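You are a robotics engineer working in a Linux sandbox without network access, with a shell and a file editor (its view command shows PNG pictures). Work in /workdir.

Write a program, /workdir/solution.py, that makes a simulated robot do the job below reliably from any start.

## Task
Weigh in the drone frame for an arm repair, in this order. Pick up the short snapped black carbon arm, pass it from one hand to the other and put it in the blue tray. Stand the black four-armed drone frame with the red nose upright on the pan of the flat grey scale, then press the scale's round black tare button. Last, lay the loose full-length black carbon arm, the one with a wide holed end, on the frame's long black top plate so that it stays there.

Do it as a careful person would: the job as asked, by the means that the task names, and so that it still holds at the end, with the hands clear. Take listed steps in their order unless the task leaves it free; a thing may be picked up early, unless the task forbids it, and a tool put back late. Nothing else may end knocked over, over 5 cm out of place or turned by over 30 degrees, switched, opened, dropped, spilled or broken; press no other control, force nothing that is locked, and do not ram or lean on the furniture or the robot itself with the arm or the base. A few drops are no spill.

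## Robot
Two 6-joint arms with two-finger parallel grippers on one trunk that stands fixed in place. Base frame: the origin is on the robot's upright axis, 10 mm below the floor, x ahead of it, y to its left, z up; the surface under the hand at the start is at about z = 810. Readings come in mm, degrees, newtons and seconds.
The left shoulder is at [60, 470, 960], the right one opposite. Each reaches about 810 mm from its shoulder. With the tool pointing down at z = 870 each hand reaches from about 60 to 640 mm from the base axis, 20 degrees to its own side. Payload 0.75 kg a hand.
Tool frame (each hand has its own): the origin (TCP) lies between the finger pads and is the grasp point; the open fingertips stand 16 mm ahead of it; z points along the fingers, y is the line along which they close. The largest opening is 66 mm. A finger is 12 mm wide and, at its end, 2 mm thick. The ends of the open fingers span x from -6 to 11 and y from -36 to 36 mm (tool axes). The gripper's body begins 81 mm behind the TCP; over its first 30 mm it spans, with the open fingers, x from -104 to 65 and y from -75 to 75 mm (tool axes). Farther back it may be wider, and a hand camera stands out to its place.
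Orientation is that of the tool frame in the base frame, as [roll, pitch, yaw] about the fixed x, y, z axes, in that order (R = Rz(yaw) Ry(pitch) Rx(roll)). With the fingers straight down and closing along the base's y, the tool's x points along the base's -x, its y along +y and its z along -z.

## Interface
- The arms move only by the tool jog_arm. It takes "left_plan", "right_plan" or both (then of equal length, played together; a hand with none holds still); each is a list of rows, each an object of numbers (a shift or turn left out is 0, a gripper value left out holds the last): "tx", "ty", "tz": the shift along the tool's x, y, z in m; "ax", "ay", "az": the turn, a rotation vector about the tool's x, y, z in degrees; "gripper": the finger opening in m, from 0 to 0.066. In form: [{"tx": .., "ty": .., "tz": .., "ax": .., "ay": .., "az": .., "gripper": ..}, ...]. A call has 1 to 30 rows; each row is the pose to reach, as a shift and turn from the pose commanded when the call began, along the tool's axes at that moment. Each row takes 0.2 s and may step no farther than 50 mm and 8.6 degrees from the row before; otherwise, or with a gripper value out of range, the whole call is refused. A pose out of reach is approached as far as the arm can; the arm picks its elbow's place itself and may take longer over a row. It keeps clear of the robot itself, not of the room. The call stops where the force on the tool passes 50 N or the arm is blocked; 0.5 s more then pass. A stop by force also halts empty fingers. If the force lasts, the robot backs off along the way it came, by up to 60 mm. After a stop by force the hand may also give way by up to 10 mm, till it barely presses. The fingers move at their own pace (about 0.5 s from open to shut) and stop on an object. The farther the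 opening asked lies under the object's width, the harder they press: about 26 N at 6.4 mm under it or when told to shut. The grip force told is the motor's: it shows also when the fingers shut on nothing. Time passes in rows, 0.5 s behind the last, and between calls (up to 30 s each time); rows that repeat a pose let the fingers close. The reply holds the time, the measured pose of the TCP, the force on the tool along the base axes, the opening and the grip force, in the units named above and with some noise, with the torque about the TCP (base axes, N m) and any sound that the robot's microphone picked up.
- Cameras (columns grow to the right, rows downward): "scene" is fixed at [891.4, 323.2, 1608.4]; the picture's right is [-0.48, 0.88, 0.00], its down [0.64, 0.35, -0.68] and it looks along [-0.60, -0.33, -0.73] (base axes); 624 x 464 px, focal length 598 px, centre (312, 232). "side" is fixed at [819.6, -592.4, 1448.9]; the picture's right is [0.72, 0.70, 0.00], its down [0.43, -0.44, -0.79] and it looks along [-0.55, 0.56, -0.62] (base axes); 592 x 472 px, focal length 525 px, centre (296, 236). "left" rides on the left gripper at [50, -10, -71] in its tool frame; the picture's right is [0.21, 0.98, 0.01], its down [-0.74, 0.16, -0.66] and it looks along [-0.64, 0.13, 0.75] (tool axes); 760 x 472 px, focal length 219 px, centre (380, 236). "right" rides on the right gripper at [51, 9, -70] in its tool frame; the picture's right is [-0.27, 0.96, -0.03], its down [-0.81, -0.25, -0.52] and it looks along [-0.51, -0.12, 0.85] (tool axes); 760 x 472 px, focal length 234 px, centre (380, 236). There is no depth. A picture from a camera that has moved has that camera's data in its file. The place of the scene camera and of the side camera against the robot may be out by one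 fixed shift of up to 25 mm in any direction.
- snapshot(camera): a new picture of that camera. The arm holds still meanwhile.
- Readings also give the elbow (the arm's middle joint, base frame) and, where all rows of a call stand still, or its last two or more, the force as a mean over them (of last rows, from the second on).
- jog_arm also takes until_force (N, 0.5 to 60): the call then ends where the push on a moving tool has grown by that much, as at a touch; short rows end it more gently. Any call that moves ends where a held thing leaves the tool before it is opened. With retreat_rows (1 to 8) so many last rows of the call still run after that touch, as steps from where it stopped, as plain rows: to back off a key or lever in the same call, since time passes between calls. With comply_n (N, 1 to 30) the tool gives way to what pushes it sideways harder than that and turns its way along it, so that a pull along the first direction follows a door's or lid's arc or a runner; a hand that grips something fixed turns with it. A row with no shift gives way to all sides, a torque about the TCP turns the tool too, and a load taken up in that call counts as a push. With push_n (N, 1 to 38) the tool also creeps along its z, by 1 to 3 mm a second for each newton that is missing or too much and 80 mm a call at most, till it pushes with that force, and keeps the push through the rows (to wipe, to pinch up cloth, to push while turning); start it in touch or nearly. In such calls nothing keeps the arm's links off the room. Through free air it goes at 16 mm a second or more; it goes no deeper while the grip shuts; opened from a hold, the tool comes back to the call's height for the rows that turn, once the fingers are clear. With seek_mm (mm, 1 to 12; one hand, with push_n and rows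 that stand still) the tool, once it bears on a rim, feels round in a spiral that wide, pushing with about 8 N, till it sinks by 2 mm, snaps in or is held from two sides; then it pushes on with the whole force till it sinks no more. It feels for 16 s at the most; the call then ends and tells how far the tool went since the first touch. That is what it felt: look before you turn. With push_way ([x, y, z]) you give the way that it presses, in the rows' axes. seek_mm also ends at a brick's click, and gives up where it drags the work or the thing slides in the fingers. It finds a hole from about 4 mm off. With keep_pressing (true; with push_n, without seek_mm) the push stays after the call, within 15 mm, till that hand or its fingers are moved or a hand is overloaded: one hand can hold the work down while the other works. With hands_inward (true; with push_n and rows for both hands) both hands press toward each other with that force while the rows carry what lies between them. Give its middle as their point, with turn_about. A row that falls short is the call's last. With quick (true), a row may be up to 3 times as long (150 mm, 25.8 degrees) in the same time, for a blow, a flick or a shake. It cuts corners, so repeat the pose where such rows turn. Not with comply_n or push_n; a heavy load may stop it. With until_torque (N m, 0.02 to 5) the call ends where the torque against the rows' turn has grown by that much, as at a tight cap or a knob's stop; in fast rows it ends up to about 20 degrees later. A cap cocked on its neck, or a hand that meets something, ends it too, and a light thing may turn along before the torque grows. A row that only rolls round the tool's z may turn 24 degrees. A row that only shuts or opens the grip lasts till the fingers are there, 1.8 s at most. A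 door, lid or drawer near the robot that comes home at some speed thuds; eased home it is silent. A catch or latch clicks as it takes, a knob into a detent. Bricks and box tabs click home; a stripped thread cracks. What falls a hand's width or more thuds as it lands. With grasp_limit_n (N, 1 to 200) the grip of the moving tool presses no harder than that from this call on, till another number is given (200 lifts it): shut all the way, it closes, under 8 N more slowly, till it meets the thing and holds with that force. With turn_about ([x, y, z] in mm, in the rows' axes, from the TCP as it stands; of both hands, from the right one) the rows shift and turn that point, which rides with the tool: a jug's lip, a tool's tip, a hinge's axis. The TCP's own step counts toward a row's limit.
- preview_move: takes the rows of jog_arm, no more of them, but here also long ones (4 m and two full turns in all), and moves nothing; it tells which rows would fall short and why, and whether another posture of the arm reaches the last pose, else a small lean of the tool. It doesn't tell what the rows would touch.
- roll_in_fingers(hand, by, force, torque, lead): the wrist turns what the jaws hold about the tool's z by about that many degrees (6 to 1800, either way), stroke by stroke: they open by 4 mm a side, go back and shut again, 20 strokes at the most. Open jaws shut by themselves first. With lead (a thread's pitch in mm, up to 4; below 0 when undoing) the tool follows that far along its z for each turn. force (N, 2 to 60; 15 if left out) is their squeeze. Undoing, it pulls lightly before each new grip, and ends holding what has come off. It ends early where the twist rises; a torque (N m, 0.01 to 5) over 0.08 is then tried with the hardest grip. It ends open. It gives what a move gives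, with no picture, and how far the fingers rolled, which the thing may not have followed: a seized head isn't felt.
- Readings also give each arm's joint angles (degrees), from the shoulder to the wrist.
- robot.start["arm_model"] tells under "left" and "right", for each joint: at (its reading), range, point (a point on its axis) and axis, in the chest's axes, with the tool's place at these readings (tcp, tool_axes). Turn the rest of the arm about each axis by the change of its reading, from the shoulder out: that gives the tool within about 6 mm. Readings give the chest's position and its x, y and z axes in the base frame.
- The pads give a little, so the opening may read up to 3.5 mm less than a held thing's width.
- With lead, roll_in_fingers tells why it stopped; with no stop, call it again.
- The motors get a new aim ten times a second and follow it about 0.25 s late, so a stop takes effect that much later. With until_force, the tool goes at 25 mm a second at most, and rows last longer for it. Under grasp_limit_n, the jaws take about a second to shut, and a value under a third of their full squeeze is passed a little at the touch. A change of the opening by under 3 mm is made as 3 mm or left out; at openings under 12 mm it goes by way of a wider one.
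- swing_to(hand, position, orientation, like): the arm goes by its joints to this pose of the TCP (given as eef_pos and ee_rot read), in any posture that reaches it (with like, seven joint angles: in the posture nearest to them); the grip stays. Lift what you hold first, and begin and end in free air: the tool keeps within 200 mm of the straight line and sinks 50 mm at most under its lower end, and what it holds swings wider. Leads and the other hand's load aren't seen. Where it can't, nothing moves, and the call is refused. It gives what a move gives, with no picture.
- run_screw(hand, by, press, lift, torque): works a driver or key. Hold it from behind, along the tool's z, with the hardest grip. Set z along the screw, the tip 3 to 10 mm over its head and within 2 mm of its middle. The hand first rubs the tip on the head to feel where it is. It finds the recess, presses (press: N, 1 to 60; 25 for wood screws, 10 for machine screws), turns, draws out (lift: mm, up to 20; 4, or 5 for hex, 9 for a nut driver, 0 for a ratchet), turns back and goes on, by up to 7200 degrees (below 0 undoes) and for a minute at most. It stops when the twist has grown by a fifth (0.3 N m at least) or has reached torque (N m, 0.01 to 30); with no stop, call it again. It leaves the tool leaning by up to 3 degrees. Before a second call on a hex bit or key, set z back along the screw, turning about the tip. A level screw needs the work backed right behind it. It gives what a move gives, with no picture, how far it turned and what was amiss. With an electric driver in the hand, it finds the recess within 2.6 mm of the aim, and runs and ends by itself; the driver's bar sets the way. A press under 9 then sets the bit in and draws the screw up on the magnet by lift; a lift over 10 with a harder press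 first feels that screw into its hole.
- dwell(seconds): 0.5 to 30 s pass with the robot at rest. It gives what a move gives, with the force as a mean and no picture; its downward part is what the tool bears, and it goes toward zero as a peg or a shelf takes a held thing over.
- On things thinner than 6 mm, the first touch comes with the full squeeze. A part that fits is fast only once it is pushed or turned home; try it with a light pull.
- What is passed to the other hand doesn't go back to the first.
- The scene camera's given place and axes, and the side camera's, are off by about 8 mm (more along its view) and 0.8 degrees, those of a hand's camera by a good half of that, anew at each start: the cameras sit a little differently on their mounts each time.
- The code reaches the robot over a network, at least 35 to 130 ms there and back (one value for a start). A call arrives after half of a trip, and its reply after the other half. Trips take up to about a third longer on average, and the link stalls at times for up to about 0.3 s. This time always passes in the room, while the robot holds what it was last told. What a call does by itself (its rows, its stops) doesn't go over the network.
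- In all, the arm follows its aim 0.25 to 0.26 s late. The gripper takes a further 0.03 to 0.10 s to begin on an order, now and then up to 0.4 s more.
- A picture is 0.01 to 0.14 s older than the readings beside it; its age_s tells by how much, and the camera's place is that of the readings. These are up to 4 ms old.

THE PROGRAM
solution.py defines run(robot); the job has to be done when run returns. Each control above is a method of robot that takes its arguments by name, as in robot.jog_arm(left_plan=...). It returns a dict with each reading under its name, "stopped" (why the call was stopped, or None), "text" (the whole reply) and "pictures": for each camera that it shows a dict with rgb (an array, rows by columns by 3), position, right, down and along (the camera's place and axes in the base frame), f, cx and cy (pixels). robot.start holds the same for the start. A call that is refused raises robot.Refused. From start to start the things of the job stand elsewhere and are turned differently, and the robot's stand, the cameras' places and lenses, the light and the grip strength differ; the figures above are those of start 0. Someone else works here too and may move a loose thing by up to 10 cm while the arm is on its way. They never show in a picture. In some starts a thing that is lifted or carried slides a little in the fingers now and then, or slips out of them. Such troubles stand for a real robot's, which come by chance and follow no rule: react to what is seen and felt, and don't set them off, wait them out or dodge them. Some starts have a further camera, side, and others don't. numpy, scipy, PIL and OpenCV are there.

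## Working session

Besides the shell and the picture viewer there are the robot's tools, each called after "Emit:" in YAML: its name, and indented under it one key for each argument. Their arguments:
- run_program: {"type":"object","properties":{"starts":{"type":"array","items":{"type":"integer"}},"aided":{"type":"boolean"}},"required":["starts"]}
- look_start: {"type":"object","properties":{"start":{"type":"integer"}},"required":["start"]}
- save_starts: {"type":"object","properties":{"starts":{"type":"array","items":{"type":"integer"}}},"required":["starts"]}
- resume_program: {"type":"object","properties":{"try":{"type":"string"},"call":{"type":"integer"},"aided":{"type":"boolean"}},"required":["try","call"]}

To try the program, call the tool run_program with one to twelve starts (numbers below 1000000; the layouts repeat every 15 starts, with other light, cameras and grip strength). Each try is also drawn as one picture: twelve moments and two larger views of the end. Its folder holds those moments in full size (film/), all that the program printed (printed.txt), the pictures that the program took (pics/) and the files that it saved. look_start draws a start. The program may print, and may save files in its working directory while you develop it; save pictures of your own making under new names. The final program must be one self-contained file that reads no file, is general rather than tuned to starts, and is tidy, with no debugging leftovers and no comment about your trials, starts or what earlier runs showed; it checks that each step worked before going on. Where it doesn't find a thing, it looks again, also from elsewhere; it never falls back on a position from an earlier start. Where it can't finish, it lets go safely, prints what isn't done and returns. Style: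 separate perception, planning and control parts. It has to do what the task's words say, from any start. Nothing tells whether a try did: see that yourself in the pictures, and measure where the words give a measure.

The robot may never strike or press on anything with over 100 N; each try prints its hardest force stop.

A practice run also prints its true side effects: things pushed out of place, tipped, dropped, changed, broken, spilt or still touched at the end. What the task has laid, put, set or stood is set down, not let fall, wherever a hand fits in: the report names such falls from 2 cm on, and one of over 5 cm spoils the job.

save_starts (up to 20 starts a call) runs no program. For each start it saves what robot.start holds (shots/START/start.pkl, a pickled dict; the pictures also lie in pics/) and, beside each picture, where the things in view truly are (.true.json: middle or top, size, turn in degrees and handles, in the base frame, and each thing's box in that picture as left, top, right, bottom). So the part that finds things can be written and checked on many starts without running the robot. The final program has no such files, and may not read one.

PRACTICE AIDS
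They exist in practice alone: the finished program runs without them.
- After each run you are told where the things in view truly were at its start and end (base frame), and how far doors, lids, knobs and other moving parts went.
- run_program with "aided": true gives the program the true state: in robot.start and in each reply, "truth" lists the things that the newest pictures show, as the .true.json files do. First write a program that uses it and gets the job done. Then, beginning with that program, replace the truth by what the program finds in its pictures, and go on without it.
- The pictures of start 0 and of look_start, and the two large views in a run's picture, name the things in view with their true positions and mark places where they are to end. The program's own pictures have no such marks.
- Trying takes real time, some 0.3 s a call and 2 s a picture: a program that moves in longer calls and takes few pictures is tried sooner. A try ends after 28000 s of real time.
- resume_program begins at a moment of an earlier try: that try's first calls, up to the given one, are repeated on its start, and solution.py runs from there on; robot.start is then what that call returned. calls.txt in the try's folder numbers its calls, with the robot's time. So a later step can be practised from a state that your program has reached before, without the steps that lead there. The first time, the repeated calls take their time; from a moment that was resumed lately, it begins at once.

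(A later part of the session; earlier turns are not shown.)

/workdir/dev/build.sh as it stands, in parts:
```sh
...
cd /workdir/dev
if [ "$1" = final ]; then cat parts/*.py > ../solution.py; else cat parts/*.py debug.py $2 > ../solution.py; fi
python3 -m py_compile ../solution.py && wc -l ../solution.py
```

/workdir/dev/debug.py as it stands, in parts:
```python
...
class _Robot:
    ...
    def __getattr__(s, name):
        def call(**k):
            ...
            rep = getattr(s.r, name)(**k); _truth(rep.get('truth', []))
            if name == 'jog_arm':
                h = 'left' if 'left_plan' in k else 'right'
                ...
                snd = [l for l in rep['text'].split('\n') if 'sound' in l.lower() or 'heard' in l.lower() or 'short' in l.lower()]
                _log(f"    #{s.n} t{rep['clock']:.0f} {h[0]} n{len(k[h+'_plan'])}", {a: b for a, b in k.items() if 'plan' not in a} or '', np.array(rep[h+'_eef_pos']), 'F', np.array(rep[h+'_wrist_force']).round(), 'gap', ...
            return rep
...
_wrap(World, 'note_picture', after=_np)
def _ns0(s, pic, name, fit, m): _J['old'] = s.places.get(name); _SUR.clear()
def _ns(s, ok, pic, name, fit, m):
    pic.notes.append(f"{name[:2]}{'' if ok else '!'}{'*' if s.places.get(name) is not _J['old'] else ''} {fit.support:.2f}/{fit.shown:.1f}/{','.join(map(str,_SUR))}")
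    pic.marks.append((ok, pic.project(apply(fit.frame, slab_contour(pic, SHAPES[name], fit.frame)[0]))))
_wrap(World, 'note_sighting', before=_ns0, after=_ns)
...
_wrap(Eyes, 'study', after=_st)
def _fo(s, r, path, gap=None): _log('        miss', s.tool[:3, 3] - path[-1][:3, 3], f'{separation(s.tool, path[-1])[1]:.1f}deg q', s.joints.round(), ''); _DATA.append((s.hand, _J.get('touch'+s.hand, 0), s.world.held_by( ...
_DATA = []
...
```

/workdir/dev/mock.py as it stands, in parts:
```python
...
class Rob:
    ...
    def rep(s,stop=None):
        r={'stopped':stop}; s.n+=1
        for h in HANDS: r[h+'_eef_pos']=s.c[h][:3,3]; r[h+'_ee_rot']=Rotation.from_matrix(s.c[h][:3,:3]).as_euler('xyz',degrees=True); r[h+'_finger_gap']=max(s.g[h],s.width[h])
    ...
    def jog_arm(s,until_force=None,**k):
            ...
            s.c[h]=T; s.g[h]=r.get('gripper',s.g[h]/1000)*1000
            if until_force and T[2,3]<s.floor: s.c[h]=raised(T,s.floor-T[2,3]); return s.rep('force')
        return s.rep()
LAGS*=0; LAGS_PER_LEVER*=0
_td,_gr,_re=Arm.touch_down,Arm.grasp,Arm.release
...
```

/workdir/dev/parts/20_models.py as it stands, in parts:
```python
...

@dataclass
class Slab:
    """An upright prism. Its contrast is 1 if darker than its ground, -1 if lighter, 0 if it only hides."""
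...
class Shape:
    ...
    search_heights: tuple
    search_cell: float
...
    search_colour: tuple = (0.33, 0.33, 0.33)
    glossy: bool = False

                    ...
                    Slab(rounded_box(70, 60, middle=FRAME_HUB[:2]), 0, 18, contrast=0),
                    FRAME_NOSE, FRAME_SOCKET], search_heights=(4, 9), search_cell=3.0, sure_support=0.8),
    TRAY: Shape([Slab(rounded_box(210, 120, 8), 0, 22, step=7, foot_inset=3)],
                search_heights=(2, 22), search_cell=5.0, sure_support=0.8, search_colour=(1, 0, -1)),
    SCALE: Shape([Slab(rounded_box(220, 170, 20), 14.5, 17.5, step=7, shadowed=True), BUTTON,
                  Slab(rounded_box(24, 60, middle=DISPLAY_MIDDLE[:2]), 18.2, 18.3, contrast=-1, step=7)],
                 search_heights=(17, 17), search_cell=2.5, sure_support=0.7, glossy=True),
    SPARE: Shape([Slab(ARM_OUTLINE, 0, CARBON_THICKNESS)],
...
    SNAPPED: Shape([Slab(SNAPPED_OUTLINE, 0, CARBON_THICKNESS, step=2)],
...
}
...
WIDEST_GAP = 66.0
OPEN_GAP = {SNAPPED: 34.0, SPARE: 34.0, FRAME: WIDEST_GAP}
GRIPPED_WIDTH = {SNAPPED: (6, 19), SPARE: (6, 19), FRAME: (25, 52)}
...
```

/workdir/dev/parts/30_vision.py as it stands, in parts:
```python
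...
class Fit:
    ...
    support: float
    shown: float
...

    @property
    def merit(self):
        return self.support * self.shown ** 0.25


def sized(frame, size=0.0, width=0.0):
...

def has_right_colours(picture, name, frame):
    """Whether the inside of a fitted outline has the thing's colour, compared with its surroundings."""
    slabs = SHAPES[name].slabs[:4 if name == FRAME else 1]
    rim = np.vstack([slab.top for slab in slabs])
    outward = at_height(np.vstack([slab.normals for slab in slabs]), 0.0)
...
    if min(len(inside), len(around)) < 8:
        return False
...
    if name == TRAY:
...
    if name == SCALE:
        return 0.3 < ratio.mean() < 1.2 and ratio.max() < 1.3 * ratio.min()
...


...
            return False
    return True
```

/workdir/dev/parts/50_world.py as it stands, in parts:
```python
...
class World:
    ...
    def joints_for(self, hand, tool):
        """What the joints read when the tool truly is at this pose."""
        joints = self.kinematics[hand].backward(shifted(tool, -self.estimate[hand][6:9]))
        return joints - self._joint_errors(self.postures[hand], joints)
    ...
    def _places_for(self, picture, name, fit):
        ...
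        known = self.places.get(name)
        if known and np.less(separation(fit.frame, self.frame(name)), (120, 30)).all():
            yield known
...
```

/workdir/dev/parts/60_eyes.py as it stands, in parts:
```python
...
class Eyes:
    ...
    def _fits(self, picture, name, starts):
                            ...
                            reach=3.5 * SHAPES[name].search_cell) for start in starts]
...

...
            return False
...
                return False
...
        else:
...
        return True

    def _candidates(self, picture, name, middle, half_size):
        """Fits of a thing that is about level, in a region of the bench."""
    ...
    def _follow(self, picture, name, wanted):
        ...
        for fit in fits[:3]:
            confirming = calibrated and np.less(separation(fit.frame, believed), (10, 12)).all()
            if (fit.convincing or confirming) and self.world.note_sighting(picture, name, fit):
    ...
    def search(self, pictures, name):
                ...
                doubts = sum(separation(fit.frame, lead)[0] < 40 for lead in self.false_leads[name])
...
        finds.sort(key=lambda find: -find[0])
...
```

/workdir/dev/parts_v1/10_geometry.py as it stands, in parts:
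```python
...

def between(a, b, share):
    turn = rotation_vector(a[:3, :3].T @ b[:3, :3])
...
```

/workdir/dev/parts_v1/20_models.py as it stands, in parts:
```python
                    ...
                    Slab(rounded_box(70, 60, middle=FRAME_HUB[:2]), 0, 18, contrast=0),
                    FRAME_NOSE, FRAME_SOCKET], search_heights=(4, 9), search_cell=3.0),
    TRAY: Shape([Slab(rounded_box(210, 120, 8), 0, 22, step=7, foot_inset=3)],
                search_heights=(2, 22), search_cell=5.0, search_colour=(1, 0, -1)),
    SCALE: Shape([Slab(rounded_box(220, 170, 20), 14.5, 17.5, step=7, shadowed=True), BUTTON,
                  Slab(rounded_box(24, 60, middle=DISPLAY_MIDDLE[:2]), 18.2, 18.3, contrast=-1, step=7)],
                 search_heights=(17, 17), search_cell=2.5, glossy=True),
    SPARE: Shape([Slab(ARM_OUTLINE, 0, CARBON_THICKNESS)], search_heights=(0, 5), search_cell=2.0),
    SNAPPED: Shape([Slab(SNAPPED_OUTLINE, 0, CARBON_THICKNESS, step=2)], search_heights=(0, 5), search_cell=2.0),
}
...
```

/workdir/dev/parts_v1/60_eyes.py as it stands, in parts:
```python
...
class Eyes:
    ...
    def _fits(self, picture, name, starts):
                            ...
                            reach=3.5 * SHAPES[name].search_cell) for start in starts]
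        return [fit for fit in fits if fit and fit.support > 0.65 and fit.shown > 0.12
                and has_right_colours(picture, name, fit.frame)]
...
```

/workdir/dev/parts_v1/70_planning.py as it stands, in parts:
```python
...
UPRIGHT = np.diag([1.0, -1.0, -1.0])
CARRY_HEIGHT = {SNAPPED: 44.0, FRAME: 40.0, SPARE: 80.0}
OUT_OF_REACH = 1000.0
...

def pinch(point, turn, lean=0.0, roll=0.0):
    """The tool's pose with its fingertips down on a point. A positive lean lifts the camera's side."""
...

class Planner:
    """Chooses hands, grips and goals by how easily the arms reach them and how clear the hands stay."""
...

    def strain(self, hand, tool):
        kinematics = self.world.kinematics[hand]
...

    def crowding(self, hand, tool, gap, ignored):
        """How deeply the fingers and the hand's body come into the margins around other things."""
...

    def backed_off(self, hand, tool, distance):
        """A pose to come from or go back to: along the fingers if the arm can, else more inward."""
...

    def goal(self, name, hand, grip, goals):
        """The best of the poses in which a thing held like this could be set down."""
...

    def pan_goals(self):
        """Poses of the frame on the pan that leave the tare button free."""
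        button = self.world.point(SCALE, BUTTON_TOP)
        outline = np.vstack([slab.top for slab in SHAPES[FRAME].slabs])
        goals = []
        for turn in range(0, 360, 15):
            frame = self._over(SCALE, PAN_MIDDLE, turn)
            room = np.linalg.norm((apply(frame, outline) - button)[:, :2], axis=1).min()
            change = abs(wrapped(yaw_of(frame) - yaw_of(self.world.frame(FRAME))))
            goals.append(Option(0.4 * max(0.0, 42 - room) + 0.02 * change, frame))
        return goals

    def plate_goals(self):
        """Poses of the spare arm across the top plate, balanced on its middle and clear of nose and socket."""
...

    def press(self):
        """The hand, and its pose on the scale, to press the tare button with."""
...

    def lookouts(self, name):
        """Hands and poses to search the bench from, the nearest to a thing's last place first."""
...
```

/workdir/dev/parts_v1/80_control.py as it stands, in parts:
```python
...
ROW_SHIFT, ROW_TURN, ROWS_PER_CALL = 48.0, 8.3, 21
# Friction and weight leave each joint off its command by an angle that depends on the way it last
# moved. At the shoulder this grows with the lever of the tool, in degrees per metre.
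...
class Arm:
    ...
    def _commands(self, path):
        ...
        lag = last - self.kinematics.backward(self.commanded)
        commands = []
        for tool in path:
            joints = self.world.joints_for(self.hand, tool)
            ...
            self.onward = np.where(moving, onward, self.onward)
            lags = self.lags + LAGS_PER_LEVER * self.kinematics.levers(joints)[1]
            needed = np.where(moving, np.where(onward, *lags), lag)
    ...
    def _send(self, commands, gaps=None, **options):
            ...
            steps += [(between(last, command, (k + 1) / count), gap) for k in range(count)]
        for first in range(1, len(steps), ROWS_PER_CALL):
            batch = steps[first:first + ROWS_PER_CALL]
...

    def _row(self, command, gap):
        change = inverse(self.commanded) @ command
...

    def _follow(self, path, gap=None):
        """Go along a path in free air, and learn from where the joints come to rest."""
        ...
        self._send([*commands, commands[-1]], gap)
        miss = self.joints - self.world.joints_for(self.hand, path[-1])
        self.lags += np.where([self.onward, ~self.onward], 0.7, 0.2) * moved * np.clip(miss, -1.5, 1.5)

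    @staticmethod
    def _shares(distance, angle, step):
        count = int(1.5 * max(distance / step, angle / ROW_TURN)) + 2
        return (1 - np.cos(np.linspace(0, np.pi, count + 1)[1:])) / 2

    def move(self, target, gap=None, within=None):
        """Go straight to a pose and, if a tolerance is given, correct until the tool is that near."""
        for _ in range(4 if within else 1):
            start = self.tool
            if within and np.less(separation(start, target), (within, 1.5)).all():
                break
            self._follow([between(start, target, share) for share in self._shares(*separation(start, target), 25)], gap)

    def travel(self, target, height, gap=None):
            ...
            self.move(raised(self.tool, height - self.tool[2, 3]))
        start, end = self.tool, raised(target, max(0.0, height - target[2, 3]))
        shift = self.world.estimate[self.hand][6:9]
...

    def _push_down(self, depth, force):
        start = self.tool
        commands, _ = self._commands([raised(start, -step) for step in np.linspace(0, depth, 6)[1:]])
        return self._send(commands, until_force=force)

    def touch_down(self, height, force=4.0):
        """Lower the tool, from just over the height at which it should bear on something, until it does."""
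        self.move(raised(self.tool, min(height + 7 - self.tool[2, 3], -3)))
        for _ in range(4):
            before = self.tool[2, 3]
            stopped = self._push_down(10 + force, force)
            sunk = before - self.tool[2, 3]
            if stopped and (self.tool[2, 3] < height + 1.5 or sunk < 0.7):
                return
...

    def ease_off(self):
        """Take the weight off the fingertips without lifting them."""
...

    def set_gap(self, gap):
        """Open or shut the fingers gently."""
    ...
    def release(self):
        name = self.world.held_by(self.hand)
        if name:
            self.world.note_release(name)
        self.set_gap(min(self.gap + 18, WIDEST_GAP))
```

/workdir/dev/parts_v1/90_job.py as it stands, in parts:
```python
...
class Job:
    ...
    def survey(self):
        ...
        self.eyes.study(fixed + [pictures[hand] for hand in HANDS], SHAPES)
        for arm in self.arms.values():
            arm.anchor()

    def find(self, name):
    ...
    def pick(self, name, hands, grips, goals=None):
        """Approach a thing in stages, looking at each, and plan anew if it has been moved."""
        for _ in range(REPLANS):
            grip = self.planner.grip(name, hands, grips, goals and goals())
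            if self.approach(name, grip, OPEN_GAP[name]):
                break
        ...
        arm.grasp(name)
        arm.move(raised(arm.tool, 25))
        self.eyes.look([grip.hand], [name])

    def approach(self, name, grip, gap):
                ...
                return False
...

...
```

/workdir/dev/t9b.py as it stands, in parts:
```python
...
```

View /workdir/view/a.png

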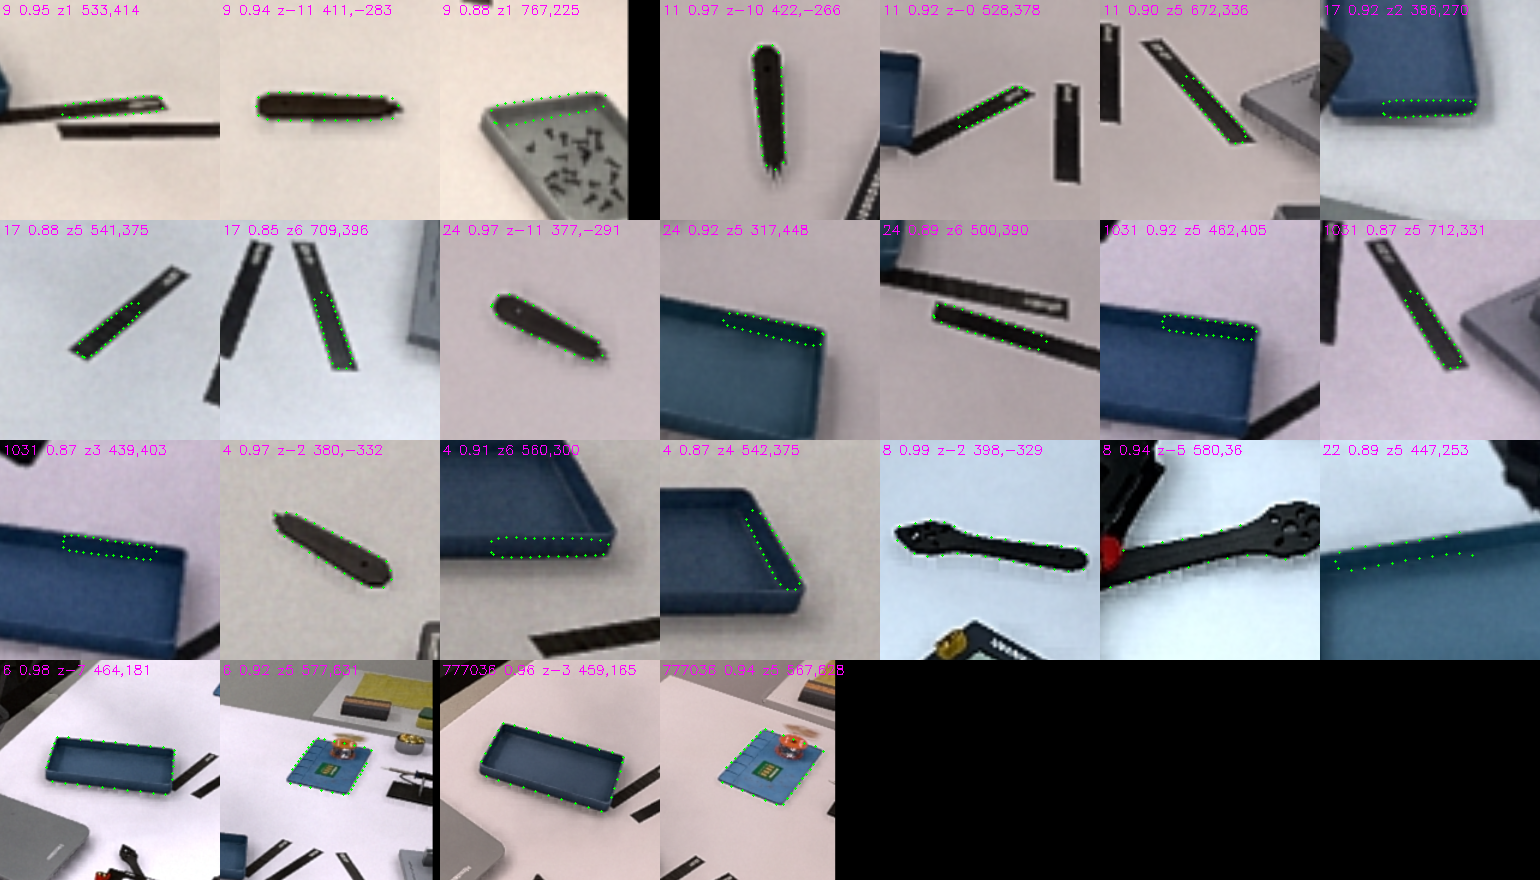

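```bash
cd /workdir/dev; cat > /tmp/e2.py <<'E'
import sys; sys.path.insert(0,'/workdir/dev')
from ed import *
sub('parts/20_models.py','''    search_cell: float
''','''    search_cell: float
    sure_support: float
''','search_heights=(4, 9), search_cell=3.0)','search_heights=(4, 9), search_cell=3.0, sure_support=0.8)',
 'search_cell=5.0, search','search_cell=5.0, sure_support=0.8, search','search_cell=2.5, glossy','search_cell=2.5, sure_support=0.7, glossy',
 '''    SPARE: Shape([Slab(ARM_OUTLINE, 0, CARBON_THICKNESS)], search_heights=(0, 5), search_cell=2.0),
    SNAPPED: Shape([Slab(SNAPPED_OUTLINE, 0, CARBON_THICKNESS, step=2)], search_heights=(0, 5), search_cell=2.0),''',
 '''    SPARE: Shape([Slab(ARM_OUTLINE, 0, CARBON_THICKNESS)],
                 search_heights=(0, 5), search_cell=2.0, sure_support=0.84),
    SNAPPED: Shape([Slab(SNAPPED_OUTLINE, 0, CARBON_THICKNESS, step=2)],
                   search_heights=(0, 5), search_cell=2.0, sure_support=0.82),''')
sub('parts/30_vision.py','''
    @property
    def convincing(self):
        return self.support > 0.8 and self.merit > 0.72
''','','''    shown: float

''','''    shown: float
    convincing: bool = False

''')
cut('parts/30_vision.py','def has_right_colours',None,'''def has_right_colours(picture, name, frame):
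    """Whether the inside of a fitted outline has the thing's colour, compared with its surroundings."""
    slabs = SHAPES[name].slabs[:4 if name == FRAME else 1]
    rim = np.vstack([slab.top for slab in slabs])
    outward = at_height(np.vstack([slab.normals for slab in slabs]), 0.0)
    depths = (4,) if name in CARBON else (15, 35, 55)
    inside = picture.colours(apply(frame, np.vstack([rim - depth * outward for depth in depths])))
    around = picture.colours(apply(frame, rim + (depths[0] + 8) * outward))
    if min(len(inside), len(around)) < 8:
        return False
    ratios = inside / np.percentile(around, 70, axis=0)
    ratio, blue_share = np.median(ratios, axis=0), np.mean(ratios[:, 2] > 1.25 * ratios[:, 0] + 0.03)
    if name == TRAY:
        return blue_share > 0.88
    if name == SCALE:
        return 0.3 < ratio.mean() < 1.2 and ratio.max() < 1.3 * ratio.min()
    return ratio.mean() < 0.6 and blue_share < 0.6


def stands_out(picture, name, frame):
    """Whether a fitted arm has lighter ground beyond both ends and sides, unlike a part of something larger."""
    slab = SHAPES[name].slabs[0]
    inside = picture.colours(apply(frame, slab.top * [0.8, 0, 1]))
    (back, right), (front, left) = slab.outline.min(axis=0), slab.outline.max(axis=0)
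    steps = np.array([-2, 0, 2])[:, None] * [1, 0, 0]
    for spot in ([back - 9, 0, 2], [front + 12, 0, 2], [-15, right - 6, 2], [-15, left + 6, 2]):
        ground = picture.colours(apply(frame, spot + steps))
        if len(ground) and len(inside) and np.median(ground) < 1.5 * np.median(inside):
            return False
    return True


''')
cut('parts/60_eyes.py','        return [fit for fit in fits if fit and fit.support','    def _candidates(','''        return [fit for fit in fits if fit and self._judge(picture, name, fit)]

    def _judge(self, picture, name, fit):
        """Whether a fit is believable; marks it as convincing if it would do as the only evidence."""
        sure = SHAPES[name].sure_support
        if fit.support < sure - 0.08 or fit.shown < 0.12 or not has_right_colours(picture, name, fit.frame):
            return False
        if name == FRAME and picture.name in self.fixed and fit.shown > 0.85:
            if red_share(picture, turned_end_for_end(name, fit.frame)) > red_share(picture, fit.frame) + 0.1:
                return False
        if name in self.world.places and self.world.holder(name):
            fit.convincing = fit.support > sure and fit.shown > 0.25
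        else:
            fit.convincing = (fit.support > sure + 0.1 * (1 - fit.shown) and fit.shown > 0.4
                              and (name not in (SNAPPED, SPARE) or stands_out(picture, name, fit.frame)))
        return True

''')
sub('parts/60_eyes.py','''                if fit.convincing and fit.shown > 0.5:
                    finds.append((fit.merit - 0.03 * mm_per_pixel - 0.2 * doubts, picture, fit))''','''                redness = red_share(picture, fit.frame) if name == FRAME else 0.0
                if fit.convincing and fit.shown > (0.85 if name in (SNAPPED, SPARE) else 0.5):
                    finds.append((fit.merit + 0.1 * redness - 0.03 * mm_per_pixel - 0.2 * doubts, picture, fit))''')
E
python3 /tmp/e2.py; sed -i 's/^                out.append(/                if f.convincing: out.append(/' t9.py; rm /tmp/t9_*; python3 t9.py 0 20 & python3 t9.py 20 40; wait; sed -i 's/(0,20,30)/(0,20)/; s/>0.86 or/>0.5 or/' t9b.py; python3 t9b.py
```

```text
drone frame true low [0.   0.91 0.97 0.97 0.97 0.97 0.97 0.98 0.98 0.98 0.98 0.98] false high [0 0 0 0 0 0] true-flip [-0. -0. -0.  0.  0.]
scale true low [0.   0.73 0.74 0.74 0.78 0.78 0.79 0.79 0.81 0.81 0.83 0.83] false high [0 0 0 0 0 0] true-flip [0.18 0.19 0.23 0.26]
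snapped arm true low [0.   0.   0.   0.   0.   0.   0.94 0.95 0.95 0.95 0.95 0.96] false high [0.88 0.89 0.9  0.91 0.91 0.93] true-flip [0.08 0.09 0.09 0.1  0.1 ]
spare arm true low [0.   0.   0.   0.97 0.97 0.98 0.98 0.98 0.98 0.98 0.98 0.98] false high [0.   0.   0.   0.   0.94 0.99] true-flip []
tray true low [0.   0.   0.   0.   0.   0.81 0.84 0.87 0.88 0.88 0.9  0.9 ] false high [0 0 0 0 0 0] true-flip []
drone frame (22, 'side') true (0, 0) false (0, 0) other cam (0.98, 1.0)
scale (18, 'side') true (0, 0) false (0, 0) other cam (0.92, 1.0)
snapped arm (2, 'scene') true (0, 0) false (0, 0) other cam (0.98, 1.0)
snapped arm (4, 'side') true (0.98, 1.0) false (0.91, 1.0) other cam (0.97, 1.0)
snapped arm (9, 'scene') true (0, 0) false (0, 0) other cam (0.94, 1.0)
snapped arm (9, 'side') true (0.94, 1.0) false (0.88, 1.0) other cam (0, 0)
snapped arm (10, 'scene') true (0.99, 1.0) false (0.83, 1.0) other cam (0.97, 1.0)
snapped arm (11, 'scene') true (0.98, 1.0) false (0.93, 1.0) other cam (0.98, 1.0)
snapped arm (13, 'scene') true (0.98, 1.0) false (0.89, 0.83) other cam (0.98, 1.0)
snapped arm (14, 'scene') true (0, 0) false (0, 0) other cam (0.97, 1.0)
snapped arm (17, 'scene') true (0, 0) false (0, 0) other cam (0.98, 1.0)
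snapped arm (23, 'side') true (0, 0) false (0, 0) other cam (0.98, 1.0)
snapped arm (25, 'side') true (0.96, 1.0) false (0.86, 1.0) other cam (0.97, 1.0)
snapped arm (1031, 'side') true (0, 0) false (0, 0) other cam (0.97, 1.0)
snapped arm (20032, 'side') true (0.97, 1.0) false (0.88, 1.0) other cam (0.96, 1.0)
snapped arm (300035, 'scene') true (0.95, 1.0) false (0.91, 1.0) other cam (0.96, 1.0)
snapped arm (999039, 'scene') true (0.96, 1.0) false (0.9, 1.0) other cam (0.98, 1.0)
spare arm (8, 'scene') true (0.99, 1.0) false (0.94, 0.77) other cam (0.98, 1.0)
spare arm (20, 'scene') true (0.98, 1.0) false (0.99, 0.62) other cam (0.97, 1.0)
spare arm (22, 'side') true (0, 0) false (0, 0) other cam (0.99, 1.0)
spare arm (24, 'side') true (0, 0) false (0, 0) other cam (0.99, 1.0)
spare arm (300035, 'side') true (0, 0) false (0, 0) other cam (0.98, 1.0)
tray (24, 'scene') true (0, 0) false (0, 0) other cam (0, 0)
tray (24, 'side') true (0, 0) false (0, 0) other cam (0, 0)
tray (777036, 'side') true (0, 0) false (0, 0) other cam (0.96, 1.0)
tray (999039, 'scene') true (0, 0) false (0, 0) other cam (0, 0)
tray (999039, 'side') true (0, 0) false (0, 0) other cam (0, 0)
```

```bash
cd /workdir/dev; cat > /tmp/e3.py <<'E'
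import sys; sys.path.insert(0,'/workdir/dev')
from ed import *
cut('parts/30_vision.py','    steps = np.array([-2, 0, 2])',None,'''    spots = np.array([[back - 9, 0, 2], [front + 12, 0, 2], [-15, right - 6, 2], [-15, left + 6, 2]])
    patches = [picture.colours(apply(frame, spot + box_corners((-3, 0, 3), (-2, 2), [0]))) for spot in spots]
    grounds = [np.median(patch) for patch in patches if len(patch)]
    return bool(grounds and len(inside)) and min(grounds) > max(1.5 * np.median(inside), 0.55 * np.median(grounds))


''')
cut('parts/60_eyes.py','        if name in self.world.places and self.world.holder(name):','    def _candidates(','''        held = name in self.world.places and self.world.holder(name)
        if not held and name in (SNAPPED, SPARE) and not stands_out(picture, name, fit.frame):
            sure = 0.96
        fit.convincing = fit.support > sure and fit.shown > (0.25 if held else 0.45)
        return True

''')
sub('parts/30_vision.py','blue_share > 0.88','blue_share > 0.85')
E
python3 /tmp/e3.py; rm /tmp/t9_*; python3 t9.py 0 20 & python3 t9.py 20 40; wait; python3 t9b.py | tail -n +6 | grep -v "snapped.*true (0, 0) false (0, 0)"; python3 - <<'E'
import cv2
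from common import grid,load
ims=[load(777036)['pictures']['side']['rgb'],load(300035)['pictures']['side']['rgb']]
cv2.imwrite('/workdir/view/a.png',grid([i[...,::-1].copy() for i in ims],2,1))
E
```

```text
drone frame (22, 'side') true (0, 0) false (0, 0) other cam (0.98, 1.0)
scale (18, 'side') true (0, 0) false (0, 0) other cam (0.92, 1.0)
snapped arm (10, 'scene') true (0.99, 1.0) false (0.83, 1.0) other cam (0.97, 1.0)
snapped arm (11, 'scene') true (0.98, 1.0) false (0.93, 1.0) other cam (0.98, 1.0)
snapped arm (13, 'scene') true (0.98, 1.0) false (0.89, 0.83) other cam (0.98, 1.0)
snapped arm (20032, 'side') true (0.97, 1.0) false (0.86, 1.0) other cam (0.96, 1.0)
snapped arm (300035, 'scene') true (0.95, 1.0) false (0.91, 1.0) other cam (0.96, 1.0)
spare arm (8, 'scene') true (0.99, 1.0) false (0.94, 0.77) other cam (0.98, 1.0)
spare arm (20, 'scene') true (0.98, 1.0) false (0.99, 0.62) other cam (0.97, 1.0)
spare arm (22, 'side') true (0, 0) false (0, 0) other cam (0.99, 1.0)
spare arm (24, 'side') true (0, 0) false (0, 0) other cam (0.99, 1.0)
tray (24, 'scene') true (0, 0) false (0, 0) other cam (0, 0)
tray (24, 'side') true (0, 0) false (0, 0) other cam (0, 0)
tray (777036, 'side') true (0, 0) false (0, 0) other cam (0.96, 1.0)
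tray (999039, 'scene') true (0, 0) false (0, 0) other cam (0, 0)
tray (999039, 'side') true (0, 0) false (0, 0) other cam (0, 0)
```

View /workdir/view/a.png

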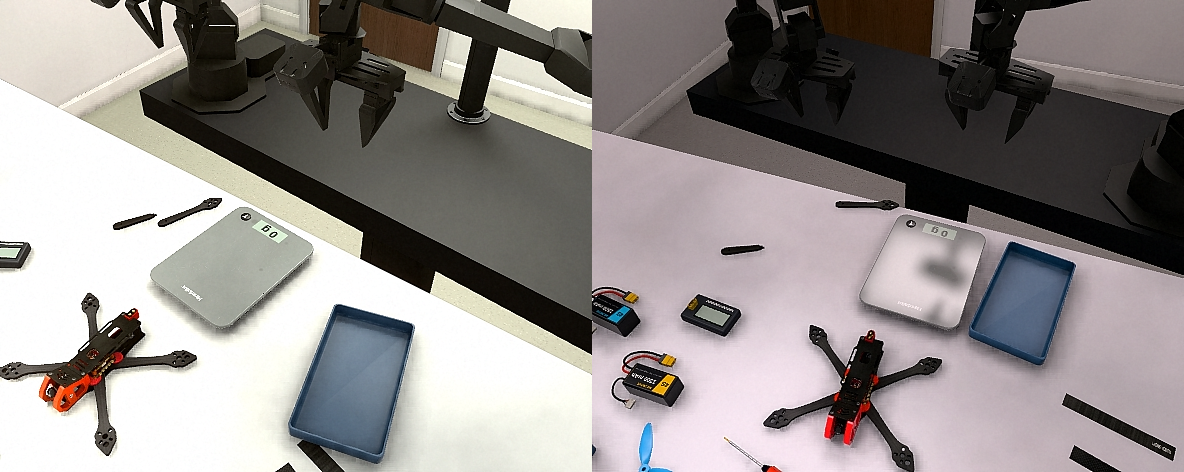

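```bash
cd /workdir/dev; cat > /tmp/e4.py <<'E'
import sys; sys.path.insert(0,'/workdir/dev')
from ed import *
sub('parts/30_vision.py','        return blue_share > 0.85','        return blue_share > 0.3 and np.mean(ratios[:, 2] < 0.9 * ratios.max(axis=1)) < 0.05')
sub('parts/50_world.py','backward(shifted(tool, -self.estimate[hand][6:9]))','backward(shifted(tool, -self.estimate[hand][6:9]), reserve=4.5)')

# planning
cut('parts/70_planning.py','@dataclass\nclass Option','def pinch(','''@dataclass(order=True)
class Option:
    cost: float
    pose: np.ndarray = field(compare=False)
    hand: str = field(compare=False, default=None)


def cheapest(options, further_cost):
    """The best option with a further cost added, which is reckoned only where it can matter."""
    best = Option(np.inf, None)
    for option in sorted(options):
        if option.cost < min(best.cost, OUT_OF_REACH):
            best = min(best, replace(option, cost=option.cost + further_cost(option)))
    return best


def feasible(option, what):
    if option.cost >= OUT_OF_REACH:
        raise Trouble(f"{what} is out of reach")
    return option


''')
cut('parts/70_planning.py','class Planner:','    def strain(','''def on_one_end(name, tilt):
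    """The pose of a thing that is tipped along its length and touches the ground with its lower end."""
    tipped = pose(rotation([0, tilt, 0]))
    return raised(tipped, -apply(tipped, SHAPES[name].corners)[:, 2].min())


class Planner:
    """Chooses hands, grips and goals by how easily the arms reach them and how clear the hands stay."""

    def __init__(self, world):
        self.world = world
        self.last_choice, self.failed_choices = [], []

    def avoid_last_choice(self):
        self.failed_choices += self.last_choice

''')
cut('parts/70_planning.py','    def crowding(','    def backed_off(','''    def crowding(self, points, ignored):
        """How deeply these points come into the margins around things."""
        total = 0.0
        for name in self.world.places.keys() - ignored:
            local = apply(inverse(self.world.frame(name)), points)
            for slab in SHAPES[name].slabs:
                for x, y, z in local[local[:, 2] < slab.high + 6]:
                    inside = cv2.pointPolygonTest(slab.outline.astype(np.float32), (x, y), True)
                    if name == TRAY:
                        inside = 3 - abs(inside)
                    total += max(0.0, min(inside, slab.high - z) + 6)
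        return total

    def cost(self, hand, tool, name, bearer=None):
        """The cost of working on a thing at a pose and of lifting from there."""
        strain = self.strain(hand, tool)
        if strain >= OUT_OF_REACH:
            return strain
        strain = max(strain, self.strain(hand, raised(tool, 40)), min(self.strain(hand, withdrawn(tool, 110)), 5))
        body = apply(tool, HAND_CORNERS)
        fingers = apply(tool, np.vstack(both_fingers(FINGER_END, OPEN_GAP[name])))
        failures = sum(hand == other and np.less(separation(tool, failed), (20, 12)).all()
                       for other, failed in self.failed_choices)
        return (strain + max(0.0, self.world.bench + 25 - body[:, 2].min()) ** 2 / 40 + 3 * failures
                + self.crowding(body, {name}) + self.crowding(fingers, {name, bearer} - {TRAY}))

''')
cut('parts/70_planning.py','    def goal(','    def pan_goals(','''    def _goal(self, name, hand, grip, goals):
        return cheapest(goals, lambda goal: self.cost(hand, goal.pose @ grip, name, BEARER[name]))

    def grip(self, name, hands, grips, goals=None):
        """The best hand and pose on a thing to work with, and to set it down with at one of the goals."""
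        frame = self.world.frame(name)
        options = [Option(grip.cost + self.cost(hand, frame @ grip.pose, name), grip.pose, hand)
                   for hand in hands for grip in grips]
        best = cheapest(options, lambda grip: self._goal(name, grip.hand, grip.pose, goals).cost if goals else 0)
        self.last_choice = [(best.hand, frame @ feasible(best, f"the {name}").pose)]
        return best

    def landing(self, name, goals):
        """Where to set a held thing down: level if it sits in the hand so that it can, else one end first."""
        hand, grip = self.world.holder(name), self.world.grip(name)
        tipped = [Option(goal.cost + 0.7 * abs(tilt), goal.pose @ on_one_end(name, tilt))
                  for goal in goals for tilt in range(-30, 31, 5)]
        best = feasible(self._goal(name, hand, grip, tipped), f"the {BEARER[name]}").pose
        self.last_choice = [(hand, best @ grip)]
        return best

    def taking_grip(self):
        """The other hand's grip on the free end of the snapped arm, leaning away as far as the hands need."""
        giving = self.world.grip(SNAPPED)
        end = -np.sign(giving[0, 3])
        for lean in TAKER_LEAN + np.arange(0, 16, 3):
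            taking = end_grip(end, lean, depth=5.0)
            if (end * apply(taking, HAND_CORNERS)[:, 0]).min() > (end * apply(giving, HAND_CORNERS)[:, 0]).max() + 6:
                break
        return taking

    def meeting(self):
        """Where to hold the snapped arm out: in reach of both hands, and over a light, empty ground."""
        giver = self.world.holder(SNAPPED)
        grips = {giver: self.world.grip(SNAPPED), OTHER_HAND[giver]: self.taking_grip()}
        dark = np.vstack([self.world.point(name, SHAPES[name].corners) for name in (SPARE, FRAME)]
                         + [self.world.point(SCALE, [BUTTON_TOP, DISPLAY_MIDDLE])])
        spots = []
        for x, y, yaw in itertools.product(range(360, 481, 30), range(-120, 121, 30), (70, 90, 110, 250, 270, 290)):
            frame = flat_pose(x, y, self.world.bench + CARRY_HEIGHT[SNAPPED], yaw)
            room = np.linalg.norm(apply(inverse(frame), dark)[:, :2] * [0.6, 1], axis=1).min()
            if (frame @ grips[giver])[1, 2] * self.world.kinematics[giver].shoulder[1] < 0:
                spots.append(Option(0.15 * max(0.0, 65 - room) + 0.002 * abs(x - 420), frame))
        best = cheapest(spots, lambda spot: sum(self.strain(hand, spot.pose @ grip) for hand, grip in grips.items()))
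        return feasible(best, "a place for the hands to meet").pose

    def _over(self, bearer, point, turn, local=(0, 0, 0)):
        """The pose of a thing whose point `local` lies on a point of another."""
        axes = rotation([0, 0, yaw_of(self.world.frame(bearer)) + turn])
        return pose(axes, self.world.point(bearer, point) - axes @ local)

    def tray_goals(self):
        return [Option(0.03 * abs(offset) + 3 * np.sin(np.radians(turn)) ** 2,
                       self._over(TRAY, TRAY_FLOOR + [offset, 0, 0], turn))
                for offset in (0, -30, 30) for turn in range(0, 360, 30)]

''')
cut('parts/70_planning.py','    def pan_goals(','    def plate_goals(','''    def pan_goals(self):
        """Poses of the frame on the pan in which its arms leave the tare button and the spare arm free."""
        needed = np.array([self.world.point(SCALE, BUTTON_TOP), *self.world.point(SPARE, SHAPES[SPARE].corners)])
        outline = np.vstack([slab.top for slab in SHAPES[FRAME].slabs])
        goals = []
        for turn in range(0, 360, 15):
            frame = self._over(SCALE, PAN_MIDDLE, turn)
            rooms = np.linalg.norm((apply(frame, outline) - needed[:, None])[..., :2], axis=2).min(axis=1)
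            change = abs(wrapped(yaw_of(frame) - yaw_of(self.world.frame(FRAME))))
            goals.append(Option(0.4 * max(0.0, 42 - rooms[0], 20 - rooms.min()) + 0.02 * change, frame))
        return goals

''')
cut('parts/70_planning.py','    def press(','    def lookouts(','''    def presses(self):
        """Poses on the scale for the shut fingers to press the tare button in."""
        button = apply(inverse(self.world.frame(SCALE)), self.world.point(SCALE, BUTTON_TOP))
        return [Option(0.2 * abs(lean), pinch(button, turn, lean))
                for turn in range(0, 360, 20) for lean in (0, -15, -30)]

    def display_view(self, hand):
        """A pose between the hand's present one and the display, from which its camera can read that."""
        tool = self.world.tool(hand)
        ideal = pose(tool[:3, :3], self.world.point(SCALE, DISPLAY_MIDDLE)) @ pose(place=[-20, 0, -90])
        views = [Option(4 * share, between(ideal, tool, share)) for share in np.linspace(0, 1, 5)]
        return cheapest(views, lambda view: self.strain(hand, view.pose)).pose

''')
sub('parts/20_models.py','FRAME: WIDEST_GAP}','FRAME: WIDEST_GAP, SCALE: 0.0}')

# control
cut('parts/80_control.py','# Friction and weight','    @property\n    def tool','''# Friction and weight leave each joint off its command by an angle that depends on whether it last moved
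# forward or back, and on the lever that the tool has on it (degrees, and degrees per metre).
LAGS = np.array([[-0.24, -0.9, -0.3, -0.3, -0.1, -0.17], [0.22, 0.1, 0.15, 0.1, 0.35, 0.2]])
LAGS_PER_LEVER = np.array([[0, 3.3, 0, 3, 3, 0], [0, 5.3, 0, 3, 3, 0]])
FRAME_LAG_PER_LEVER = 0.7


class Arm:
    """Moves one soft arm so that its tool truly gets to the poses asked for."""

    def __init__(self, robot, world, hand):
        self.robot, self.world, self.hand = robot, world, hand
        self.kinematics = world.kinematics[hand]
        self.commanded = world.postures[hand].told
        self.anchored = self.clicked = False
        self.lags = LAGS
        self.onward = np.ones(6, bool)

    def _anchor(self):
        """Command the present pose outright: rows only tell changes of a command that a stop leaves unknown."""
        told = self.world.postures[self.hand].told
        angles = Rotation.from_matrix(told[:3, :3]).as_euler("xyz", degrees=True)
        like = np.zeros(7)
        like[self.kinematics.used] = self.joints
        with contextlib.suppress(self.robot.Refused):
            self.world.note_readings(self.robot.swing_to(hand=self.hand, position=told[:3, 3].tolist(),
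                                                         orientation=angles.tolist(), like=like.tolist()))
            self.commanded, self.lags, self.anchored = told, LAGS, True

''')
sub('parts/80_control.py','''        commands = []
        for tool in path:''','''        per_lever = LAGS_PER_LEVER + FRAME_LAG_PER_LEVER * (self.world.held_by(self.hand) == FRAME)
        commands = []
        for tool in path:''','LAGS_PER_LEVER * self.kinematics.levers(joints)[1]','per_lever * self.kinematics.levers(joints)')
cut('parts/80_control.py','        for first in range(1, len(steps)','    def _row(','''        return any(self._call(steps[first:first + ROWS_PER_CALL], options)
                   for first in range(1, len(steps), ROWS_PER_CALL))

    def _call(self, steps, options):
        before = self.world.postures[self.hand].told
        try:
            reply = self.robot.jog_arm(**{f"{self.hand}_plan": [self._row(*step) for step in steps]}, **options)
        except self.robot.Refused as refusal:
            raise Trouble(f"a move was refused: {refusal}") from None
        self.world.note_readings(reply)
        self.clicked |= "click" in reply["text"]
        told = self.world.postures[self.hand].told
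        hindrance = "a pose was out of reach" if "out of reach" in reply["text"] else reply["stopped"]
        touched = bool(hindrance) and "as was asked" in hindrance
        if touched:
            self.commanded = raised(self.commanded, told[2, 3] - before[2, 3])
        else:
            self.commanded = told if hindrance else steps[-1][0]
        self.anchored &= not hindrance
        self._check_loads()
        if hindrance and not touched:
            raise Trouble(f"the {self.hand} arm was hindered: {hindrance}")
        return touched

''')
cut('parts/80_control.py','        miss = self.joints - self.world.joints_for','    @staticmethod','''        miss = self.joints - self.world.joints_for(self.hand, path[-1])
        learnt = np.where([self.onward, ~self.onward], 0.7, 0.25) * moved * np.clip(miss, -1.5, 1.5)
        self.lags = np.clip(self.lags + learnt, LAGS - 2.5, LAGS + 2.5)
        if np.greater(separation(self.tool, path[-1]), (tolerance, 10)).any():
            self.anchored = False
            raise Trouble(f"the {self.hand} hand did not get where it was sent")

''')
sub('parts/80_control.py','def _follow(self, path, gap=None):','def _follow(self, path, gap=None, tolerance=40.0):',
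'''        for _ in range(4 if within else 1):
            start = self.tool''','''        for tolerance in (40, 16, 12, 10) if within else (40,):
            start = self.tool''',
'''            self._follow([between(start, target, share) for share in self._shares(*separation(start, target), 25)], gap)''',
'''            shares = self._shares(*separation(start, target), 25)
            self._follow([between(start, target, share) for share in shares], gap, tolerance)''',
'''        start, end = self.tool, raised(target, max(0.0, height''','''        if not self.anchored and not self.world.held_by(self.hand):
            self._anchor()
        start, end = self.tool, raised(target, max(0.0, height''',
'''        self.move(raised(self.tool, min(height + 7 - self.tool[2, 3], -3)))
''','''        self.move(raised(self.tool, min(height + 7 - self.tool[2, 3], -3)))
        self.clicked = False
''',
'''        commands, _ = self._commands([raised(start, -step) for step in np.linspace(0, depth, 6)[1:]])
        return self._send(commands, until_force=force)''','''XX''')
cut('parts/80_control.py','    def _push_down(','    def touch_down(','')
sub('parts/80_control.py','''            stopped = self._push_down(10 + force, force)
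''','''            stopped = self._send([raised(self.commanded, -step) for step in np.linspace(2, 10 + force, 5)],
                                 until_force=force)
''','if stopped and (self.tool[2, 3] < height + 1.5 or sunk < 0.7):','if stopped and (self.tool[2, 3] < height + 1.5 or sunk < 0.7 or self.clicked):')
cut('parts/80_control.py','    def ease_off(','    def set_gap(','''    def ease_off(self, lift):
        """Take up the joints' slack in small steps, until the tool has just begun to rise."""
        start, height = self.commanded, self.tool[2, 3]
        rising = self._commands([raised(self.tool, 10)])[0][-1]
        for share in np.linspace(0.4, 1, 7):
            if self.tool[2, 3] < height + lift:
                self._send([between(start, rising, share)])

''')

# job
sub('parts/90_job.py','''        for arm in self.arms.values():
            arm.anchor()
''','','self.approach(name, grip, OPEN_GAP[name])','self.approach(name, grip)','def approach(self, name, grip, gap)','def approach(self, name, grip)',
 '@ grip.pose, distance), gap)','@ grip.pose, distance), OPEN_GAP[name])',
 'arm.move(raised(arm.tool, 25))','arm.move(raised(arm.tool, 32))',
 'goal = cheapest([self.planner.goal(name, hand, self.world.grip(name), goals())], f"the {bearer}").pose','goal = self.planner.landing(name, goals())',
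 '''        for _ in range(REPLANS):
            planned = self.world.frame(bearer)
''','''        for _ in range(REPLANS):
            planned, grip = self.world.frame(bearer), self.world.grip(name)
''',
 '''            elif np.less(separation(planned, self.world.frame(bearer)), (12, 8)).all():
''','''            elif alike(planned, self.world.frame(bearer), 12, 8) and alike(grip, self.world.grip(name), 12, 8):
''',
 '''        target = raised(target, max(0.0, goal[2, 3] - apply(target, FINGER_TIP)[:, 2].min()))
''','''        ground = apply(goal, SHAPES[name].corners)[:, 2].min()
        target = raised(target, max(0.0, ground - apply(target, FINGER_TIP)[:, 2].min()))
''','arm.ease_off()','arm.ease_off(0.3 if name == FRAME else 2.0)',
 'if np.greater(separation(planned, self.world.frame(name)), (15, 10)).any():','if not alike(planned, self.world.frame(name), 15, 10):',
 '''        if SNAPPED not in self.eyes.look([giver.hand, taker.hand], [SNAPPED]):''','''        self.eyes.look([giver.hand], [SNAPPED])
        if SNAPPED not in self.eyes.look([taker.hand], [SNAPPED]):''',
 '''            press = self.planner.press()
            if not self.approach(SCALE, press, 0.0):''','''            press = self.planner.grip(SCALE, HANDS, self.planner.presses())
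            if not self.approach(SCALE, press):''',
 '''            arm.move(raised(arm.tool, 70))
            arm.move(self.planner.display_view(target), WIDEST_GAP)''','''            arm.move(self.planner.backed_off(press.hand, arm.tool, 70))
            arm.move(self.planner.display_view(press.hand), WIDEST_GAP)''',
 '''            self.tared = next(filter(None, readings), None) == 1''','''            digits = next(filter(None, readings), None)
            self.tared = arm.clicked if digits is None else digits == 1''',
 '''            print(f"Trouble: {trouble}.")
''','''            print(f"Trouble: {trouble}.")
            job.planner.avoid_last_choice()
''')
cut('parts/90_job.py','            if name:\n                foot','        self.back_off()\n        for hand in HANDS:\n            self.park(hand)\n\n\ndef run','''            if name:
                foot = self.world.frame(name)[:3, 3]
                height = arm.tool[2, 3] - foot[2] + self.world.bench + self.world.surface_under(name, foot)
                for _ in range(REPLANS):
                    with contextlib.suppress(Trouble):
                        arm.touch_down(height)
                        break
                arm.release()
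''')
sub('parts/10_geometry.py','def between(','''def alike(a, b, distance, angle):
    return bool(np.less(separation(a, b), (distance, angle)).all())


def between(''')
sub('parts/80_control.py','np.greater(separation(self.tool, path[-1]), (tolerance, 10)).any()','not alike(self.tool, path[-1], tolerance, 10)','np.less(separation(start, target), (within, 1.5)).all()','alike(start, target, within, 1.5)')
sub('parts/70_planning.py','''np.less(separation(tool, failed), (20, 12)).all()
                       for other''','''alike(tool, failed, 20, 12) for other''','FRAME: 40.0','FRAME: 45.0')
sub('parts/60_eyes.py','np.less(separation(fit.frame, believed), (10, 12)).all()','alike(fit.frame, believed, 10, 12)')
sub('parts/50_world.py','np.less(separation(fit.frame, self.frame(name)), (120, 30)).all()','alike(fit.frame, self.frame(name), 120, 30)')
sub('mock.py',"r={'stopped':stop}","r={'stopped':stop,'text':''}","s.rep('force')","s.rep('as was asked')","LAGS*=0;","FRAME_LAG_PER_LEVER=0; LAGS*=0;")
sub('debug.py','def _ns0(s, pic, name, fit, m)','def _ns0(s, pic, name, fit)','def _ns(s, ok, pic, name, fit, m)','def _ns(s, ok, pic, name, fit)','def _fo(s, r, path, gap=None)','def _fo(s, r, path, *a)',
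 "            if name == 'jog_arm':","            if name == 'swing_to': _J['touch'+k['hand']] = 0; _log(f\"    #{s.n} t{rep['clock']:.0f} anchor\", np.array(rep[k['hand']+'_eef_pos']) - k['position'])\n            if name == 'jog_arm':",
 "(rep['stopped'] or '')[:110]","'TOUCHED' if 'as was asked' in (rep['stopped'] or '') else (rep['stopped'] or '')[:210]",
 "apply(fit.frame, slab_contour(pic, SHAPES[name], fit.frame)[0])","apply(sized(fit.frame, s.estimate[name][0], fit.width), slab_contour(pic, SHAPES[name], fit.frame)[0])")
E
python3 /tmp/e4.py && ./build.sh && (python3 mock.py 0 8 > /tmp/a.txt 2>&1 & python3 mock.py 8 15 > /tmp/b.txt 2>&1; wait; cat /tmp/a.txt /tmp/b.txt)
```

```text
1788 ../solution.py
0  77 r:sn l:sn r:dr r:sp The job is done.
1  74 r:sn l:sn r:dr r:sp The job is done.
2  80 r:sn l:sn l:dr r:sp The job is done.
3  80 r:sn l:sn l:dr r:sp The job is done.
4  78 r:sn l:sn r:dr r:sp The job is done.
5  79 r:sn l:sn l:dr l:sp The job is done.
6  82 r:sn l:sn r:dr r:sp The job is done.
7  75 r:sn l:sn r:dr r:sp The job is done.
8  80 r:sn l:sn r:dr r:sp The job is done.
9  78 r:sn l:sn l:dr r:sp The job is done.
10  78 r:sn l:sn l:dr r:sp The job is done.
11  82 r:sn l:sn r:dr r:sp The job is done.
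12  78 r:sn l:sn l:dr r:sp The job is done.
13  75 r:sn l:sn l:dr l:sp The job is done.
14  79 r:sn l:sn l:dr r:sp The job is done.
```

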